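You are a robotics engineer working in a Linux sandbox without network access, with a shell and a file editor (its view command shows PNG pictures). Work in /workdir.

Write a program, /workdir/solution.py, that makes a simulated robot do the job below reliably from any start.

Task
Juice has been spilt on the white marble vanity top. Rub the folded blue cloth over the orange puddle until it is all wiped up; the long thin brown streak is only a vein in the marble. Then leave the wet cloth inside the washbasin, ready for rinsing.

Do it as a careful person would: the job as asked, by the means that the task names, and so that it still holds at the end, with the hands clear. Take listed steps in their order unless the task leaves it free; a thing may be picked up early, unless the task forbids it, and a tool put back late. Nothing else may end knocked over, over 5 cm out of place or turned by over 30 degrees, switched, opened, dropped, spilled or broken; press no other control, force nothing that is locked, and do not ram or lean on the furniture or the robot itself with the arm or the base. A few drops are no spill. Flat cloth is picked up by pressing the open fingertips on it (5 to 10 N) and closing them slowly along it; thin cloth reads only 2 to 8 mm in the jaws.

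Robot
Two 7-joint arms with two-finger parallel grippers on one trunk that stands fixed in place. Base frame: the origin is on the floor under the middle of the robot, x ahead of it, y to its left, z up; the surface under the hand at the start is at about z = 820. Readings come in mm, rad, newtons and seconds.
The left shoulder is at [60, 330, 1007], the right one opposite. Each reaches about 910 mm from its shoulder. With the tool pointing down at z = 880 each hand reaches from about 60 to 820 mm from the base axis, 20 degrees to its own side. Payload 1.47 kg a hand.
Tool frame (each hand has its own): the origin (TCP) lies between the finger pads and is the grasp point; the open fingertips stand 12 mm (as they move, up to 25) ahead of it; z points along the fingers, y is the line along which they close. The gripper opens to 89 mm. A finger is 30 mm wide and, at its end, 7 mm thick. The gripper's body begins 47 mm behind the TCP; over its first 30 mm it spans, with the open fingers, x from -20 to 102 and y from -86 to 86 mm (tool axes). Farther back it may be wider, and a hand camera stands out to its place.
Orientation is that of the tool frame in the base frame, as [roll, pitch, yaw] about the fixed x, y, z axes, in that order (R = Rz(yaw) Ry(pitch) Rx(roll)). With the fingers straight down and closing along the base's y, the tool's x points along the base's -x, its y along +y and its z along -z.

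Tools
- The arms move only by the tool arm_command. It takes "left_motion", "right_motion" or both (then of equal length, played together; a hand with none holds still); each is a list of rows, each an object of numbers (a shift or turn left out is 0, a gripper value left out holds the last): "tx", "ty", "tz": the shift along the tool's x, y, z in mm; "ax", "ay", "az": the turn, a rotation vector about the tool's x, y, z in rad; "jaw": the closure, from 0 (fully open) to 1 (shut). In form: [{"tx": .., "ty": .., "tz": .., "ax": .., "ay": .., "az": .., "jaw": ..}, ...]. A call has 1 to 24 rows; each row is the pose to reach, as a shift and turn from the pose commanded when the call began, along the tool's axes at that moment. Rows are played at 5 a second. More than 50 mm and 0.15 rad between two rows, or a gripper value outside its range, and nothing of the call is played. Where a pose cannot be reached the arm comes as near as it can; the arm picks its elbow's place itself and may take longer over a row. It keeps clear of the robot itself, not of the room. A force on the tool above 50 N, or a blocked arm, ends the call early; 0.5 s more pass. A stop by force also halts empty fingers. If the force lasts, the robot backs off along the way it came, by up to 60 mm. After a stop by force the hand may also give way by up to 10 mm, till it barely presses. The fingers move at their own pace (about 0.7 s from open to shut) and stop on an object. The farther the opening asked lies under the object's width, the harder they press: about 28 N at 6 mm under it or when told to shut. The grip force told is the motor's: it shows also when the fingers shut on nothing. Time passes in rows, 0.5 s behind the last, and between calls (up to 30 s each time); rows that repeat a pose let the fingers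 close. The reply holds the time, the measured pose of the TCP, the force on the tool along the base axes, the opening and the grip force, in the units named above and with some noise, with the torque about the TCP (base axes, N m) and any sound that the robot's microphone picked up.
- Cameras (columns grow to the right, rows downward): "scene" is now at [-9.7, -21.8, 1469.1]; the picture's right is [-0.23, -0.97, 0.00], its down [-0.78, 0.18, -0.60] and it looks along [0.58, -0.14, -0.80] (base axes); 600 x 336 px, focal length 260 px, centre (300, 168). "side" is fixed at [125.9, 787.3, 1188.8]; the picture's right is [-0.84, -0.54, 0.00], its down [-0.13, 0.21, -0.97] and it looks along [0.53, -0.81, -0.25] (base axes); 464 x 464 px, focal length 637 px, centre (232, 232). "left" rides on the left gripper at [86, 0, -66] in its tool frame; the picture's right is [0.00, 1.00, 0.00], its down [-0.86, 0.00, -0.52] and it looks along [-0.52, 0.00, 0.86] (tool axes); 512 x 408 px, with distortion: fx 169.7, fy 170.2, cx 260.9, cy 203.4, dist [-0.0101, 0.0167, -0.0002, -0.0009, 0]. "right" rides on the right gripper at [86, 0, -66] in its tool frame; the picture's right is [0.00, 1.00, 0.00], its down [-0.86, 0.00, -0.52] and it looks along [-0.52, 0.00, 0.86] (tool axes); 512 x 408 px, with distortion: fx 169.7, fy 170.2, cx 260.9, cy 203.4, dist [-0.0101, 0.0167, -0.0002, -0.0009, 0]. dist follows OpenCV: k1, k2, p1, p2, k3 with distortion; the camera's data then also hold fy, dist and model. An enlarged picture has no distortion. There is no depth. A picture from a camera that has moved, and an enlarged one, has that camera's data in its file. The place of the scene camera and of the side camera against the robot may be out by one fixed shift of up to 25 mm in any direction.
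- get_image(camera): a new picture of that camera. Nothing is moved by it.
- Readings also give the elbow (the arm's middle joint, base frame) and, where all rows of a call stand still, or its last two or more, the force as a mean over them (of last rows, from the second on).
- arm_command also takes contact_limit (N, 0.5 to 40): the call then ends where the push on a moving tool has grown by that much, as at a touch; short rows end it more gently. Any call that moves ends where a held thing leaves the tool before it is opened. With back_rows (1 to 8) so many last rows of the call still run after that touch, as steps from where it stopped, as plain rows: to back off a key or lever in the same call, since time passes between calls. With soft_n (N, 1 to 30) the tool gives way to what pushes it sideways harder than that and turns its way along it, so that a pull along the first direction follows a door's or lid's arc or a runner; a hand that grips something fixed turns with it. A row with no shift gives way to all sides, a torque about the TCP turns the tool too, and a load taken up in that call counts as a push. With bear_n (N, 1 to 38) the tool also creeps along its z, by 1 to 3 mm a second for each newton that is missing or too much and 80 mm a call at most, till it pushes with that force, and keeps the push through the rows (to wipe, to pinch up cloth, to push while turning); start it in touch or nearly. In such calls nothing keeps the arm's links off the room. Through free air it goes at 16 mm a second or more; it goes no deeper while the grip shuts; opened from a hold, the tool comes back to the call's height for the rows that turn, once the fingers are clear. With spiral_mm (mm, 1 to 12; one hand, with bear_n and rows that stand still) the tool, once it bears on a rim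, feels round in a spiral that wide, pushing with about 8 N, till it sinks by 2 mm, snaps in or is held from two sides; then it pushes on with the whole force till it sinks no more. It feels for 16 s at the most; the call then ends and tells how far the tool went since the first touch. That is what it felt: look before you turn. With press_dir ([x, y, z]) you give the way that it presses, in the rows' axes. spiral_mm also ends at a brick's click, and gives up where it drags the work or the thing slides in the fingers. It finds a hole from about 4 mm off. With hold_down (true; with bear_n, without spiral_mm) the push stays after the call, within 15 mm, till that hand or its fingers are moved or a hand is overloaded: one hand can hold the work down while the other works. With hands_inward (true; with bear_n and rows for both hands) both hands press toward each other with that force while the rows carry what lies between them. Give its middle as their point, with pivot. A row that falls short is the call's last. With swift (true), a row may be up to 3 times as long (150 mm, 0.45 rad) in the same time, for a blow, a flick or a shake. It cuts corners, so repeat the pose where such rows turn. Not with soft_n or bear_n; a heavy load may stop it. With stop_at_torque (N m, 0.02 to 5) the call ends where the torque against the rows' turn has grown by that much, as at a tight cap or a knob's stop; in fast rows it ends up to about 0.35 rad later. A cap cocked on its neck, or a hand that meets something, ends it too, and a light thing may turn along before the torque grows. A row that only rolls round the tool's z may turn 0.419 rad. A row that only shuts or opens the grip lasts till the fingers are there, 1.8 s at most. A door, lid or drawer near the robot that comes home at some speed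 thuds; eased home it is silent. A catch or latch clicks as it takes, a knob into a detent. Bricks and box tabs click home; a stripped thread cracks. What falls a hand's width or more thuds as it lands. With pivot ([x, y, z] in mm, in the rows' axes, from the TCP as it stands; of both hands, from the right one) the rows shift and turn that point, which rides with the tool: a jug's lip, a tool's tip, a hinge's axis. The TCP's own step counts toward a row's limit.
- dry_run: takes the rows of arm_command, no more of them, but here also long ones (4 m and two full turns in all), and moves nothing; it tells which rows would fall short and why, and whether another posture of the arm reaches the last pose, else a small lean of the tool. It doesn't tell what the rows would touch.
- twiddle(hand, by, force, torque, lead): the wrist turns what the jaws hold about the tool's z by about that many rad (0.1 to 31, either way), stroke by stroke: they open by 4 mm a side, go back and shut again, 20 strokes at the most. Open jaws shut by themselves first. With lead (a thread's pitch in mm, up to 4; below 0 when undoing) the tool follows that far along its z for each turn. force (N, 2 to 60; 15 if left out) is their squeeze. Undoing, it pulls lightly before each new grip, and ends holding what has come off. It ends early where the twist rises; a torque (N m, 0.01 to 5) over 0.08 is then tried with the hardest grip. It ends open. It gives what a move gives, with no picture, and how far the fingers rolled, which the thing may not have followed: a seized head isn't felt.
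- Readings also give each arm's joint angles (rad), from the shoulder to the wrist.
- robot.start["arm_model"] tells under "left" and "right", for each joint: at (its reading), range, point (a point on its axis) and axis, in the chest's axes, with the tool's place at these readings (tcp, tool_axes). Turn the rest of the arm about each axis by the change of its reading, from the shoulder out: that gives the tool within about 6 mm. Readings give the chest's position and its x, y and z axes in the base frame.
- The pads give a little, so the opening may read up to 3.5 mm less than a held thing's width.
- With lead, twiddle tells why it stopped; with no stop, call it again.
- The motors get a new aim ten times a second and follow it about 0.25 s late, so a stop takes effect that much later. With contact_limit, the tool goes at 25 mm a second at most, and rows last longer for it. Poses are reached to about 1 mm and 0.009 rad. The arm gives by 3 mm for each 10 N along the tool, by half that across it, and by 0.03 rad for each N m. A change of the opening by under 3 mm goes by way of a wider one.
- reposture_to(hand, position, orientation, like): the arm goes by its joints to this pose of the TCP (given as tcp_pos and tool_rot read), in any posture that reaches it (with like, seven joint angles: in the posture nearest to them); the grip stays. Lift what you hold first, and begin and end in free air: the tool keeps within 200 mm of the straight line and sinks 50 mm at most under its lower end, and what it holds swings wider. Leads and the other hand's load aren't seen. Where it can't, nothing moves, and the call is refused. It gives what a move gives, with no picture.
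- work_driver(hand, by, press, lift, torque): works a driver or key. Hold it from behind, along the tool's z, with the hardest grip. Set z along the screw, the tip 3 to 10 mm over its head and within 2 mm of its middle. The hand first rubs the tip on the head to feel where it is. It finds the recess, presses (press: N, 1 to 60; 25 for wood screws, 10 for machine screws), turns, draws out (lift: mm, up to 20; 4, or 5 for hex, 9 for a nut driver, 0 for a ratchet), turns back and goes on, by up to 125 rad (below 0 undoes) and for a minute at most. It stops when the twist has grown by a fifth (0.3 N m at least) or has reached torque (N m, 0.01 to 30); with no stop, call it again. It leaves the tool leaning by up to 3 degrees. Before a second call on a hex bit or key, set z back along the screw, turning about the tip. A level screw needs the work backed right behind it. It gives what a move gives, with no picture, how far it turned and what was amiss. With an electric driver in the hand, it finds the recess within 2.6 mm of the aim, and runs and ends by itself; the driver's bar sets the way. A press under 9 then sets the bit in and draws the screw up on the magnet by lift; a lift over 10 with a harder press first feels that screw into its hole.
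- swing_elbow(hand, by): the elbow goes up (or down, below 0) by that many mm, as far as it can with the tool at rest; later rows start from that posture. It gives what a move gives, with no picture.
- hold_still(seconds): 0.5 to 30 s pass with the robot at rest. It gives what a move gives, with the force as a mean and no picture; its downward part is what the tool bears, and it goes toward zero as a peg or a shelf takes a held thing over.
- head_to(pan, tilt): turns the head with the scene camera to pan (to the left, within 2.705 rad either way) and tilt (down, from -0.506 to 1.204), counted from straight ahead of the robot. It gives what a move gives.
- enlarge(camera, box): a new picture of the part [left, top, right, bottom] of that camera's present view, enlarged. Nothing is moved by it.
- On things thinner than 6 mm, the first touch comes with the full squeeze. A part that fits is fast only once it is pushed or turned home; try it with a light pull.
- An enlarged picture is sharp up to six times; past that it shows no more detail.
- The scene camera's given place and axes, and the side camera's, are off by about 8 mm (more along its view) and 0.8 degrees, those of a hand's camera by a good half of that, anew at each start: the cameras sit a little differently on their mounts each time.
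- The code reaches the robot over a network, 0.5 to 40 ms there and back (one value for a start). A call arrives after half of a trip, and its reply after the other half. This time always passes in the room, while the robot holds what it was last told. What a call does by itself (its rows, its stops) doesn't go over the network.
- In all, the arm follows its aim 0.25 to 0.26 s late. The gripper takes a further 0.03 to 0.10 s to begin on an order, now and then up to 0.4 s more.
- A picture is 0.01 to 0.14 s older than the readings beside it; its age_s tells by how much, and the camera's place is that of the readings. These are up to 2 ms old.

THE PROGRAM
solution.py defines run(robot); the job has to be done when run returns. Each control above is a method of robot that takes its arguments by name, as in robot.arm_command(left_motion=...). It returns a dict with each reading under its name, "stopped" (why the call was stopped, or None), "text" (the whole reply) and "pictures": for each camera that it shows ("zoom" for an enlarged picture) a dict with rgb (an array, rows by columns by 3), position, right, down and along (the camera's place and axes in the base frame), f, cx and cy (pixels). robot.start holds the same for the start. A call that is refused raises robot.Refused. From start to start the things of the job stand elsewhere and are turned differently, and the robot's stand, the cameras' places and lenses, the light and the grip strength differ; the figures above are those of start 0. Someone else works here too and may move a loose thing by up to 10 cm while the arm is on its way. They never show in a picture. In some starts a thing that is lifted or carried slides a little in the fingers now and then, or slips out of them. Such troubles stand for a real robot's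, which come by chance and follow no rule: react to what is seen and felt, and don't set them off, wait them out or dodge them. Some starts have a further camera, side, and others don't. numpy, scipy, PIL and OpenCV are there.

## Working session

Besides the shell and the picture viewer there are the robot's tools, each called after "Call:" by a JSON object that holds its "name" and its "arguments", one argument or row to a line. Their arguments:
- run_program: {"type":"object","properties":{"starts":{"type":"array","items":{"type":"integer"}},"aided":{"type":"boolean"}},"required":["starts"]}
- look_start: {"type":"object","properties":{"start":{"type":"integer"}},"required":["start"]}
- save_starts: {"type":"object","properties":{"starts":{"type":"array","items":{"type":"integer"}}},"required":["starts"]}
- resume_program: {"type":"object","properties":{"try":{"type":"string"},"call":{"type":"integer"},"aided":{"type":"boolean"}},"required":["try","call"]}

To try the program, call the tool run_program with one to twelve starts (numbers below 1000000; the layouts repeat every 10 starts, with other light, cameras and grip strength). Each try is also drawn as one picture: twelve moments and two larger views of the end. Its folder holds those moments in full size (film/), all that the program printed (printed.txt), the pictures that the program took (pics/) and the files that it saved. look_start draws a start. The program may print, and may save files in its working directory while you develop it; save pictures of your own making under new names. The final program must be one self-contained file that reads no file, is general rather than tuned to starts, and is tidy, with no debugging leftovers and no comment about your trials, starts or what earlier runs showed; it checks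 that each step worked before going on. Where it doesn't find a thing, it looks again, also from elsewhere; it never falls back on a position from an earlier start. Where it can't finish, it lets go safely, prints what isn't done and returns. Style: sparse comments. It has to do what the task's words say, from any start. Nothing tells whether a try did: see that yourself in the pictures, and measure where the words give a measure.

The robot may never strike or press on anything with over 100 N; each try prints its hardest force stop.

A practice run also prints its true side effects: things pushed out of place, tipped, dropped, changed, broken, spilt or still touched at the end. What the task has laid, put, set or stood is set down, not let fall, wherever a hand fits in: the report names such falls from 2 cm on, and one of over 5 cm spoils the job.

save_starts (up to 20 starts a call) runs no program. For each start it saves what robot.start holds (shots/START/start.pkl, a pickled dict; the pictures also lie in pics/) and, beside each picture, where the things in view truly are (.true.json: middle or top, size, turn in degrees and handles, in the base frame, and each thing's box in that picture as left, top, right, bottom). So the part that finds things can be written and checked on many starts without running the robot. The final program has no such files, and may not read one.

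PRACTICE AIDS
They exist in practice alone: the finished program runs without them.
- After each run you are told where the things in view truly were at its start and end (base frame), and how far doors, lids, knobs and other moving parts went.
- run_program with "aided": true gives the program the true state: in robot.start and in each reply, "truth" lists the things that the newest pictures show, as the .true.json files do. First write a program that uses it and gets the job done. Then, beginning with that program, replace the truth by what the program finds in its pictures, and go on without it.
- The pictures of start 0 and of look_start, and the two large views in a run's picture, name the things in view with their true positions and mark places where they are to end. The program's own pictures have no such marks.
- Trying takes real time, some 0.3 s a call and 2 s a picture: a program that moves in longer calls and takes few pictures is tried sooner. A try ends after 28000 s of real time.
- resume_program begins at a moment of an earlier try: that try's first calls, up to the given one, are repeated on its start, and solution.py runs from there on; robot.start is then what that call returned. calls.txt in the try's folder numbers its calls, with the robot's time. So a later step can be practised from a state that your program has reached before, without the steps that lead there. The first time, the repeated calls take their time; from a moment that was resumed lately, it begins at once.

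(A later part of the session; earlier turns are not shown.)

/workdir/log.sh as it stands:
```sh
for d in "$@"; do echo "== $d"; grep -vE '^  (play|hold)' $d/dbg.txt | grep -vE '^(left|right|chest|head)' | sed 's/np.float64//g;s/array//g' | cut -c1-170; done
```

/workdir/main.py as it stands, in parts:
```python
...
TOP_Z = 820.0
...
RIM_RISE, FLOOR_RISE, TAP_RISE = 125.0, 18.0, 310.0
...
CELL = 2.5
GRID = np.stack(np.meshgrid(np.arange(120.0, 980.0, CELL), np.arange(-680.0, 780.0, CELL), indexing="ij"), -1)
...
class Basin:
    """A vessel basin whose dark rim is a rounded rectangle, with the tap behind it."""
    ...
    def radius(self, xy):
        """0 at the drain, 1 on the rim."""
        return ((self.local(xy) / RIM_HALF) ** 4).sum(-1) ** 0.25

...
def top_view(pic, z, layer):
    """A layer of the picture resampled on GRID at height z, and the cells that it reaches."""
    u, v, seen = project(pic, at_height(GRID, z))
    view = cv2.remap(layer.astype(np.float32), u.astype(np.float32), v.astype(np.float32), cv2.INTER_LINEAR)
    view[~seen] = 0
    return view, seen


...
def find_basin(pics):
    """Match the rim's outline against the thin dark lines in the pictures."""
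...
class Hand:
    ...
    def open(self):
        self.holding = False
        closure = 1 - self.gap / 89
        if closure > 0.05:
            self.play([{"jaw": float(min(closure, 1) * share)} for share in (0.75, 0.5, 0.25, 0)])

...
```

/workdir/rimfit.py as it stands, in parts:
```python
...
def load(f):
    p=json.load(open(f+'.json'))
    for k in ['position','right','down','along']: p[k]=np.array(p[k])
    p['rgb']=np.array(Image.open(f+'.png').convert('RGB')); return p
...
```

Call:
{"name": "save_starts", "arguments": {
  "starts": [60,61,62,63,64,65,66,67,68,69,70,71,72,73,74,75,76,77,78,79]
}}

```text
shots/60: start.pkl, pics/000_scene.true.json, pics/000_right.true.json, pics/000_left.true.json, pics/000_side.true.json
shots/61: start.pkl, pics/000_scene.true.json, pics/000_right.true.json, pics/000_left.true.json, pics/000_side.true.json
shots/62: start.pkl, pics/000_scene.true.json, pics/000_right.true.json, pics/000_left.true.json, pics/000_side.true.json
shots/63: start.pkl, pics/000_scene.true.json, pics/000_right.true.json, pics/000_left.true.json, pics/000_side.true.json
shots/64: start.pkl, pics/000_scene.true.json, pics/000_right.true.json, pics/000_left.true.json, pics/000_side.true.json
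shots/65: start.pkl, pics/000_scene.true.json, pics/000_right.true.json, pics/000_left.true.json, pics/000_side.true.json
shots/66: start.pkl, pics/000_scene.true.json, pics/000_right.true.json, pics/000_left.true.json, pics/000_side.true.json
shots/67: start.pkl, pics/000_scene.true.json, pics/000_right.true.json, pics/000_left.true.json, pics/000_side.true.json
shots/68: start.pkl, pics/000_scene.true.json, pics/000_right.true.json, pics/000_left.true.json, pics/000_side.true.json
shots/69: start.pkl, pics/000_scene.true.json, pics/000_right.true.json, pics/000_left.true.json, pics/000_side.true.json
shots/70: start.pkl, pics/000_scene.true.json, pics/000_right.true.json, pics/000_left.true.json, pics/000_side.true.json
shots/71: start.pkl, pics/000_scene.true.json, pics/000_right.true.json, pics/000_left.true.json, pics/000_side.true.json
shots/72: start.pkl, pics/000_scene.true.json, pics/000_right.true.json, pics/000_left.true.json, pics/000_side.true.json
shots/73: start.pkl, pics/000_scene.true.json, pics/000_right.true.json, pics/000_left.true.json, pics/000_side.true.json
shots/74: start.pkl, pics/000_scene.true.json, pics/000_right.true.json, pics/000_left.true.json, pics/000_side.true.json
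shots/75: start.pkl, pics/000_scene.true.json, pics/000_right.true.json, pics/000_left.true.json, pics/000_side.true.json
shots/76: start.pkl, pics/000_scene.true.json, pics/000_right.true.json, pics/000_left.true.json, pics/000_side.true.json
shots/77: start.pkl, pics/000_scene.true.json, pics/000_right.true.json, pics/000_left.true.json, pics/000_side.true.json
shots/78: start.pkl, pics/000_scene.true.json, pics/000_right.true.json, pics/000_left.true.json, pics/000_side.true.json
shots/79: start.pkl, pics/000_scene.true.json, pics/000_right.true.json, pics/000_left.true.json, pics/000_side.true.json
```

Call:
{"name": "save_starts", "arguments": {
  "starts": [80,81,82,83,84,85,86,87,88,89,90,91,92,93,94,95,96,97,98,99]
}}

```text
shots/80: start.pkl, pics/000_scene.true.json, pics/000_right.true.json, pics/000_left.true.json, pics/000_side.true.json
shots/81: start.pkl, pics/000_scene.true.json, pics/000_right.true.json, pics/000_left.true.json, pics/000_side.true.json
shots/82: start.pkl, pics/000_scene.true.json, pics/000_right.true.json, pics/000_left.true.json, pics/000_side.true.json
shots/83: start.pkl, pics/000_scene.true.json, pics/000_right.true.json, pics/000_left.true.json, pics/000_side.true.json
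shots/84: start.pkl, pics/000_scene.true.json, pics/000_right.true.json, pics/000_left.true.json, pics/000_side.true.json
shots/85: start.pkl, pics/000_scene.true.json, pics/000_right.true.json, pics/000_left.true.json, pics/000_side.true.json
shots/86: start.pkl, pics/000_scene.true.json, pics/000_right.true.json, pics/000_left.true.json, pics/000_side.true.json
shots/87: start.pkl, pics/000_scene.true.json, pics/000_right.true.json, pics/000_left.true.json, pics/000_side.true.json
shots/88: start.pkl, pics/000_scene.true.json, pics/000_right.true.json, pics/000_left.true.json, pics/000_side.true.json
shots/89: start.pkl, pics/000_scene.true.json, pics/000_right.true.json, pics/000_left.true.json, pics/000_side.true.json
shots/90: start.pkl, pics/000_scene.true.json, pics/000_right.true.json, pics/000_left.true.json, pics/000_side.true.json
shots/91: start.pkl, pics/000_scene.true.json, pics/000_right.true.json, pics/000_left.true.json, pics/000_side.true.json
shots/92: start.pkl, pics/000_scene.true.json, pics/000_right.true.json, pics/000_left.true.json, pics/000_side.true.json
shots/93: start.pkl, pics/000_scene.true.json, pics/000_right.true.json, pics/000_left.true.json, pics/000_side.true.json
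shots/94: start.pkl, pics/000_scene.true.json, pics/000_right.true.json, pics/000_left.true.json, pics/000_side.true.json
shots/95: start.pkl, pics/000_scene.true.json, pics/000_right.true.json, pics/000_left.true.json, pics/000_side.true.json
shots/96: start.pkl, pics/000_scene.true.json, pics/000_right.true.json, pics/000_left.true.json, pics/000_side.true.json
shots/97: start.pkl, pics/000_scene.true.json, pics/000_right.true.json, pics/000_left.true.json, pics/000_side.true.json
shots/98: start.pkl, pics/000_scene.true.json, pics/000_right.true.json, pics/000_left.true.json, pics/000_side.true.json
shots/99: start.pkl, pics/000_scene.true.json, pics/000_right.true.json, pics/000_left.true.json, pics/000_side.true.json
```

Call:
{"name": "save_starts", "arguments": {
  "starts": [100,101,102,103,104,105,106,107,108,109,110,111,112,113,114,115,116,117,118,119]
}}

```text
shots/100: start.pkl, pics/000_scene.true.json, pics/000_right.true.json, pics/000_left.true.json, pics/000_side.true.json
shots/101: start.pkl, pics/000_scene.true.json, pics/000_right.true.json, pics/000_left.true.json, pics/000_side.true.json
shots/102: start.pkl, pics/000_scene.true.json, pics/000_right.true.json, pics/000_left.true.json, pics/000_side.true.json
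shots/103: start.pkl, pics/000_scene.true.json, pics/000_right.true.json, pics/000_left.true.json, pics/000_side.true.json
shots/104: start.pkl, pics/000_scene.true.json, pics/000_right.true.json, pics/000_left.true.json, pics/000_side.true.json
shots/105: start.pkl, pics/000_scene.true.json, pics/000_right.true.json, pics/000_left.true.json, pics/000_side.true.json
shots/106: start.pkl, pics/000_scene.true.json, pics/000_right.true.json, pics/000_left.true.json, pics/000_side.true.json
shots/107: start.pkl, pics/000_scene.true.json, pics/000_right.true.json, pics/000_left.true.json, pics/000_side.true.json
shots/108: start.pkl, pics/000_scene.true.json, pics/000_right.true.json, pics/000_left.true.json, pics/000_side.true.json
shots/109: start.pkl, pics/000_scene.true.json, pics/000_right.true.json, pics/000_left.true.json, pics/000_side.true.json
shots/110: start.pkl, pics/000_scene.true.json, pics/000_right.true.json, pics/000_left.true.json, pics/000_side.true.json
shots/111: start.pkl, pics/000_scene.true.json, pics/000_right.true.json, pics/000_left.true.json, pics/000_side.true.json
shots/112: start.pkl, pics/000_scene.true.json, pics/000_right.true.json, pics/000_left.true.json, pics/000_side.true.json
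shots/113: start.pkl, pics/000_scene.true.json, pics/000_right.true.json, pics/000_left.true.json, pics/000_side.true.json
shots/114: start.pkl, pics/000_scene.true.json, pics/000_right.true.json, pics/000_left.true.json, pics/000_side.true.json
shots/115: start.pkl, pics/000_scene.true.json, pics/000_right.true.json, pics/000_left.true.json, pics/000_side.true.json
shots/116: start.pkl, pics/000_scene.true.json, pics/000_right.true.json, pics/000_left.true.json, pics/000_side.true.json
shots/117: start.pkl, pics/000_scene.true.json, pics/000_right.true.json, pics/000_left.true.json, pics/000_side.true.json
shots/118: start.pkl, pics/000_scene.true.json, pics/000_right.true.json, pics/000_left.true.json, pics/000_side.true.json
shots/119: start.pkl, pics/000_scene.true.json, pics/000_right.true.json, pics/000_left.true.json, pics/000_side.true.json
```

```bash
cd /workdir; nproc; cat t1.py | head -40; ls shots | wc -l
```

```text
2
import pickle,json,time,glob
from vis import *
def truth(i):
    t={}
    for f in glob.glob(f'shots/{i}/pics/*.true.json'):
        for o in json.load(open(f))['things']: t[o['name']]=o
    return t
if __name__=='__main__':
  for i in range(20):
    s=pickle.load(open(f'shots/{i}/start.pkl','rb')); T=truth(i); bt=np.array(T['basin bowl']['top'][:2])
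    out=[]
    for cs in (['right'],['left'],['scene'],['right','left']):
        t=time.process_time(); b=find_basin([s['pictures'][c] for c in cs]); t=time.process_time()-t
        out.append(None if b is None else f'{b.centre-bt} {np.degrees(np.arctan2(*b.axes[0][::-1])):.0f} {b.score:.2f}')
    print(i,out,round(t,2))
    for c in ['left','right','scene']:
        L=[]; find_puddle(s['pictures'][c],b,L); print('    ',c,' | '.join(f'{l[0]-bt} b{l[1]} l{l[2]} r{l[3]:.2f} o{l[4]:.2f}' for l in L))
100
```

```bash
cd /workdir && cat > t6.py <<'E'
import pickle,sys,os,time,numpy as np,cv2,json,glob
from scipy import ndimage as ndi
from scipy.signal import fftconvolve
from multiprocessing import Pool
import main as M
from main import *
M.dbg=lambda *a:None
BAS={0:(740,-190),8:(740,-190),1:(640,-240),2:(640,-190),9:(640,-290)}
YAWS=np.radians(np.arange(-30,31,3))
def votes(pic,dil,errs,inner_r):
    grey = cv2.GaussianBlur(pic["rgb"].astype(np.float32).mean(-1), (0, 0), 0.7)
    around = cv2.morphologyEx(grey, cv2.MORPH_CLOSE, np.ones((9, 9)))
    dark = np.clip(((around - grey) / (around + 20) - 0.06) / 0.2, 0, 1) * (around > 50)
    dark=cv2.dilate(dark,np.ones((dil,dil)))
    span = np.arange(-62, 63) * 2*CELL
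    patch = np.stack(np.meshgrid(span, span, indexing="ij"), -1)
    radii=np.array([Basin((0,0),y).radius(patch) for y in YAWS])
    ring,inner=abs(radii-1)<0.015,abs(radii-inner_r)<0.03
    k=(ring/ring.sum((1,2),keepdims=True)-inner/inner.sum((1,2),keepdims=True)).astype(np.float32)
    out=[]
    for e in errs:
        v=ndi.gaussian_filter(ndi.maximum_filter(top_view(pic,TOP_Z+RIM_RISE+e,dark)[0],3),1.5)[::2,::2]
        out.append(fftconvolve(np.broadcast_to(v,(len(k),*v.shape)),k,'same',axes=(1,2)))
    out=np.array(out)
    return out
def peak(v):
    a,i,j=np.unravel_index(v.argmax(),v.shape); c=GRID[::2,::2][i,j]
    far=np.linalg.norm(GRID[::2,::2]-c,axis=-1)>40
    return c,np.degrees(YAWS[a]),v.max(),v.max(0)[far].max()
ERR=(-20,-12,-4,4,12,20,28)
def one(i):
    s=pickle.load(open(f'shots/{i}/start.pkl','rb')); t=np.array(BAS.get(i%10,(690,-240)))
    res={}
    old=M.find_basin([s['pictures'][c] for c in('left','right')])
    res['old']=None if old is None else old.centre-t
    for dil in (1,3):
        V={c:votes(s['pictures'][c],dil,ERR,0.85) for c in('left','right','scene')}
        for c in V:
            p=peak(V[c].max(0)); res[dil,c]=(*(p[0]-t),*p[1:],ERR[np.unravel_index(V[c].argmax(),V[c].shape)[0]])
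        p=peak(sum(ndi.gaussian_filter(V[c].max(0),(0,1,1)) for c in('left','right'))); res[dil,'both']=(*(p[0]-t),*p[1:],0)
    return i,res
if __name__=='__main__':
    ids=sorted(int(x) for x in os.listdir('shots'))
    R=dict(Pool(2).map(one,ids)); pickle.dump(R,open('my/R.pkl','wb'))
    np.set_printoptions(precision=2,suppress=True,linewidth=200)
    print('old missing',[i for i in R if R[i]['old'] is None],'far',[(i,R[i]['old']) for i in R if R[i]['old'] is not None and np.linalg.norm(R[i]['old'])>18])
    for k in R[0]:
        if k=='old': continue
        A=np.array([R[i][k] for i in ids]); e=np.hypot(A[:,0],A[:,1]); g=e<30
        print(k,'good',g.sum(),'mean',A[g].mean(0),'sd',A[g].std(0),'max e',e[g].max().round(),'min score',A[g,3].min().round(2),'max 2nd',A[g,4].max().round(2),'min ratio',(A[g,3]/A[g,4]).min().round(2),'bad max score',A[~g,3].max().round(2) if (~g).any() else None)
E
time OMP_NUM_THREADS=1 python t6.py
```

```text
old missing [21, 71, 102, 108, 110] far []
(1, 'left') good 87 mean [ 2.07 -0.11  1.03  0.31  0.2  -5.38] sd [8.96 5.08 1.92 0.09 0.04 8.06] max e 28.0 min score 0.15 max 2nd 0.33 min ratio 1.03 bad max score 0.28
(1, 'right') good 100 mean [-0.2  -1.45  0.    0.5   0.27 -3.52] sd [4.89 5.11 0.42 0.11 0.05 6.28] max e 21.0 min score 0.21 max 2nd 0.37 min ratio 1.12 bad max score None
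(1, 'scene') good 96 mean [-1.25  0.16 -0.16  0.6   0.35  7.67] sd [10.16 11.03  0.79  0.08  0.03  8.86] max e 27.0 min score 0.42 max 2nd 0.41 min ratio 1.21 bad max score 0.71
(1, 'both') good 100 mean [ 0.   -0.6   0.    0.65  0.34  0.  ] sd [3.54 3.89 0.   0.11 0.04 0.  ] max e 11.0 min score 0.37 max 2nd 0.45 min ratio 1.31 bad max score None
(3, 'left') good 86 mean [ 4.24 -0.81  1.43  0.36  0.25 -6.42] sd [9.57 4.87 2.58 0.11 0.05 8.1 ] max e 27.0 min score 0.18 max 2nd 0.41 min ratio 1.05 bad max score 0.32
(3, 'right') good 100 mean [-0.4  -1.45  0.06  0.6   0.34 -3.68] sd [5.08 4.96 0.6  0.13 0.06 6.29] max e 21.0 min score 0.23 max 2nd 0.46 min ratio 1.1 bad max score None
(3, 'scene') good 96 mean [-1.67  0.05 -0.41  0.71  0.44  7.25] sd [10.4  11.15  1.11  0.08  0.04  9.13] max e 27.0 min score 0.53 max 2nd 0.55 min ratio 1.13 bad max score 0.8
(3, 'both') good 100 mean [ 0.   -0.65  0.    0.82  0.45  0.  ] sd [3.61 3.92 0.   0.15 0.06 0.  ] max e 11.0 min score 0.45 max 2nd 0.57 min ratio 1.24 bad max score None
real	8m5.688s
user	14m9.695s
sys	0m26.907s
```

```bash
cd /workdir && bash log.sh runs/009_start2{0,2,3,4,5,6,7,8,9} runs/009_start130 runs/009_start241 | grep -v swing | cut -c1-150; grep -h 'hold?' runs/009_*/dbg.txt | sort | uniq -c | sort -k3 -n | head -5; grep -ho 'stopped.*' runs/009_*/dbg.txt | sed 's/row [0-9]*//' | sort | uniq -c
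```

```text
== runs/009_start20
basin 0.7348519715903609 [ 735. -190.] [1. 0.]
puddle [471.44889357 152.28134879] things 736
plan left [694. 260. 840.] [3. 0.] cloth [694. 260.] 36806.25
  high (([696., 249.]), (36056.25))
  low (([696., 247.]), (36593.75))
  touch (([695., 246.]), (37293.75))
inspect [339, 0, 510, 185] 1.0 0.98 things 736 orange max/mean 0.384 0.311 [(6875, 0.550000011920929), (3275, 0.3400000035762787)]
juice 6206.25 [466.00956697 143.89224572]
rub 90 56.0 80
inspect [338, 0, 510, 185] 1.0 0.98 things 736 orange max/mean 0.004 -0.002 [(2825, 0.3400000035762787)]
lay [ 719. -178.  873.] [-38.  38.]
in basin 0.26 0.54
== runs/009_start22
basin 0.7346987285873877 [ 632.5 -192.5] [1. 0.]
puddle [367.52353556 144.11087866] things 248
plan left [589. 250. 840.] [4. 0.] cloth [589. 250.] 35431.25
  high (([600., 260.]), (34900.0))
plan left [600. 260. 840.] [0. 0.] cloth [600. 260.] 34900.0
  high (([600., 259.]), (34893.75))
  low (([603., 258.]), (33818.75))
  touch (([603., 256.]), (34406.25))
inspect [338, 0, 510, 186] 1.0 0.98 things 645 orange max/mean 0.383 0.277 [(6537, 0.550000011920929), (2712, 0.33000001311302185)]
juice 5856.25 [379.2529349  147.76414088]
rub 110 -1.0 80
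inspect [338, 0, 510, 185] 1.0 0.98 things 770 orange max/mean 0.005 -0.0 [(2681, 0.33000001311302185)]
lay [ 618. -179.  873.] [-42.  17.]
in basin 0.27 0.55
== runs/009_start23
basin 0.6335784233246674 [ 685.  -237.5] [ 0.99862953 -0.05233596]
puddle [425.14583333  92.06510417] things 780
plan left [648. 197. 840.] [0. 0.] cloth [648. 197.] 37162.5
  high (([641., 209.]), (35850.0))
plan left [641. 209. 840.] [0. 0.] cloth [641. 209.] 35850.0
  high (([641., 210.]), (35668.75))
  low (([643., 209.]), (35256.25))
  touch (([644., 207.]), (36250.0))
inspect [337, 0, 510, 185] 1.0 0.98 things 780 orange max/mean 0.376 0.288 [(6693, 0.5400000214576721), (2037, 0.33000001311302185)]
juice 6056.25 [424.84520124 105.09287926]
rub 90 49.0 80
inspect [338, 0, 510, 185] 1.0 0.98 things 780 orange max/mean 0.002 -0.001 [(2812, 0.3400000035762787)]
lay [ 670. -224.  873.] [-42.  36.]
in basin 0.27 0.54
== runs/009_start24
basin 0.5389929868109438 [ 677.5 -247.5] [1. 0.]
puddle [425.61608961  95.72556008] things 805
plan left [650. 201. 840.] [0. 0.] cloth [650. 201.] 35343.75
  high (([642., 209.]), (36325.0))
  low (([642., 208.]), (36875.0))
  touch (([640., 206.]), (39112.5))
inspect [338, 0, 510, 182] 1.0 0.97 things 805 orange max/mean 0.401 0.318 [(6968, 0.5400000214576721), (2493, 0.33000001311302185)]
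juice 6256.25 [418.7987013  104.82517483]
rub 90 -3.0 80
inspect [338, 0, 510, 186] 1.0 0.98 things 805 orange max/mean 0.005 -0.0 [(3262, 0.3400000035762787)]
lay [ 663. -234.  873.] [-43.  36.]
in basin 0.27 0.53
== runs/009_start25
basin 0.4929960743027375 [ 692.5 -232.5] [ 0.99862953 -0.05233596]
puddle [421.16504854 109.01564186] things 716
plan left [643. 215. 840.] [0. 0.] cloth [643. 215.] 34975.0
  high (([644., 195.]), (35593.75))
plan left [644. 195. 840.] [2. 0.] cloth [644. 195.] 35593.75
  high (([646., 195.]), (35750.0))
  low (([643., 194.]), (36781.25))
  touch (([639., 189.]), (40062.5))
inspect [339, 0, 510, 183] 1.0 0.89 things 716 orange max/mean 0.385 0.264 [(7000, 0.5400000214576721), (3237, 0.33000001311302185)]
juice 6256.25 [408.61638362  93.64885115]
rub 90 12.0 81
inspect [336, 0, 510, 184] 1.0 0.95 things 716 orange max/mean 0.003 0.0 [(2750, 0.33000001311302185)]
lay [ 678. -219.  873.] [-42.  36.]
in basin 0.26 0.53
== runs/009_start26
basin 0.5681497824247906 [ 680.  -242.5] [1. 0.]
puddle [421.14749734 100.01597444] things 684
plan left [642. 207. 840.] [2. 0.] cloth [642. 207.] 36131.25
  high (([643., 204.]), (35675.0))
  low (([645., 204.]), (35506.25))
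  touch (([645., 202.]), (36962.5))
inspect [338, 0, 510, 184] 1.0 0.98 things 1019 orange max/mean 0.383 0.343 [(6968, 0.5400000214576721), (2981, 0.3400000035762787)]
juice 6325.0 [417.9298419   97.33942688]
rub 110 13.0 81
inspect [337, 0, 510, 184] 1.0 0.97 things 1020 orange max/mean 0.005 -0.001 [(3056, 0.3400000035762787)]
lay [ 665. -229.  873.] [-43.  36.]
in basin 0.26 0.51
== runs/009_start27
basin 0.6723800549536985 [ 692.5 -245. ] [1. 0.]
puddle [417.1775  89.0925] things 698
plan left [643. 197. 840.] [2. 0.] cloth [643. 197.] 37268.75
  high (([649., 211.]), (37487.5))
plan left [649. 211. 840.] [2. 0.] cloth [649. 211.] 37487.5
  high (([648., 210.]), (37625.0))
  low (([649., 210.]), (38918.75))
  touch (([644., 208.]), (43025.0))
inspect [338, 0, 510, 187] 1.0 0.98 things 926 orange max/mean 0.392 0.314 [(6993, 0.5400000214576721), (3156, 0.33000001311302185)]
juice 6318.75 [425.14589515  92.28486647]
rub 110 13.0 81
inspect [336, 0, 510, 185] 1.0 0.97 things 1072 orange max/mean 0.006 0.001 [(3200, 0.33000001311302185)]
lay [ 678. -232.  873.] [-42.  38.]
in basin 0.28 0.59
== runs/009_start28
basin 0.6488982478155985 [ 730. -195.] [1. 0.]
puddle [472.03227571 151.08041575] things 687
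plan left [687. 255. 840.] [2. 0.] cloth [687. 255.] 34343.75
  high (([693., 252.]), (33893.75))
  low (([697., 251.]), (32500.0))
  touch (([698., 250.]), (32181.25))
inspect [340, 0, 510, 183] 1.0 0.98 things 834 orange max/mean 0.387 0.352 [(6625, 0.5400000214576721), (2968, 0.33000001311302185)]
juice 5937.5 [471.83157895 151.37894737]
rub 110 5.0 80
inspect [338, 0, 510, 185] 1.0 0.98 things 830 orange max/mean 0.006 -0.0 [(3062, 0.33000001311302185)]
lay [ 714. -183.  873.] [-38.  38.]
in basin 0.26 0.51
== runs/009_start29
basin 0.6265009902645114 [ 642.5 -295. ] [ 0.99862953 -0.05233596]
puddle [376.88359788  47.49206349] things 0
plan left [597. 152. 840.] [2. 0.] cloth [597. 152.] 34456.25
  high (([589., 156.]), (34487.5))
  low (([593., 155.]), (33106.25))
  touch (([593., 153.]), (33406.25))
inspect [338, 0, 510, 186] 1.0 0.96 things 994 orange max/mean 0.382 0.306 [(6625, 0.5400000214576721), (2356, 0.3400000035762787)]
juice 5931.25 [372.38145416  56.99683878]
rub 90 5.0 81
inspect [338, 0, 510, 183] 1.0 0.95 things 972 orange max/mean 0.006 -0.0 [(2918, 0.3400000035762787)]
lay [ 629. -280.  873.] [-47.  38.]
in basin 0.27 0.54
== runs/009_start130
basin 0.7252718490421453 [ 732.5 -187.5] [1. 0.]
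puddle [466.57033806 143.08887677] things 734
plan left [685. 248. 840.] [0. 0.] cloth [685. 248.] 34931.25
  high (([699., 258.]), (34800.0))
plan left [699. 258. 840.] [2. 0.] cloth [699. 258.] 34800.0
  high (([698., 258.]), (35118.75))
  low (([700., 256.]), (34262.5))
  touch (([700., 253.]), (35081.25))
inspect [338, 0, 510, 184] 1.0 0.99 things 734 orange max/mean 0.387 0.299 [(6625, 0.5400000214576721), (2793, 0.3400000035762787)]
juice 5956.25 [476.3798531  148.05089192]
rub 110 5.0 80
inspect [337, 0, 510, 185] 1.0 0.98 things 734 orange max/mean 0.005 -0.0 [(2881, 0.3400000035762787)]
lay [ 717. -175.  873.] [-38.  36.]
in basin 0.27 0.54
== runs/009_start241
basin 0.8956995286865047 [ 642.5 -242.5] [1. 0.]
puddle [375.41452111  90.44284243] things 440
plan left [597. 197. 840.] [0. 0.] cloth [597. 197.] 34900.0
  high (([591., 213.]), (35425.0))
plan left [591. 213. 840.] [0. 0.] cloth [591. 213.] 35425.0
  high (([591., 212.]), (35568.75))
  low (([592., 212.]), (35856.25))
  touch (([591., 209.]), (36818.75))
inspect [338, 0, 510, 185] 1.0 0.98 things 861 orange max/mean 0.387 0.292 [(6856, 0.550000011920929), (2262, 0.3400000035762787)]
juice 6125.0 [375.56632653 104.34183673]
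rub 90 45.0 76
inspect [339, 0, 510, 187] 1.0 0.98 things 862 orange max/mean 0.007 0.0 [(2856, 0.33000001311302185)]
lay [ 628. -228.  873.] [-45.  26.]
in basin 0.25 0.53
      1   hold? 11.9 1.0
      1   hold? 12.8 0.5555555555555556
      1   hold? 13.4 0.5555555555555556
      1   hold? 14.5 0.8888888888888888
      1   hold? 14.7 1.0
     33 stopped in  (left hand): the force on the tool changed by as much as was asked; the commanded pose now lies on the row's line, as far along as the tool got
      1 stopped in  (right hand): the arm was blocked (hand on the other arm); the commanded pose is now the measured one
      1 stopped in  (right hand): the force on the tool changed by as much as was asked; the commanded pose now lies on the row's line, as far along as the tool got
```

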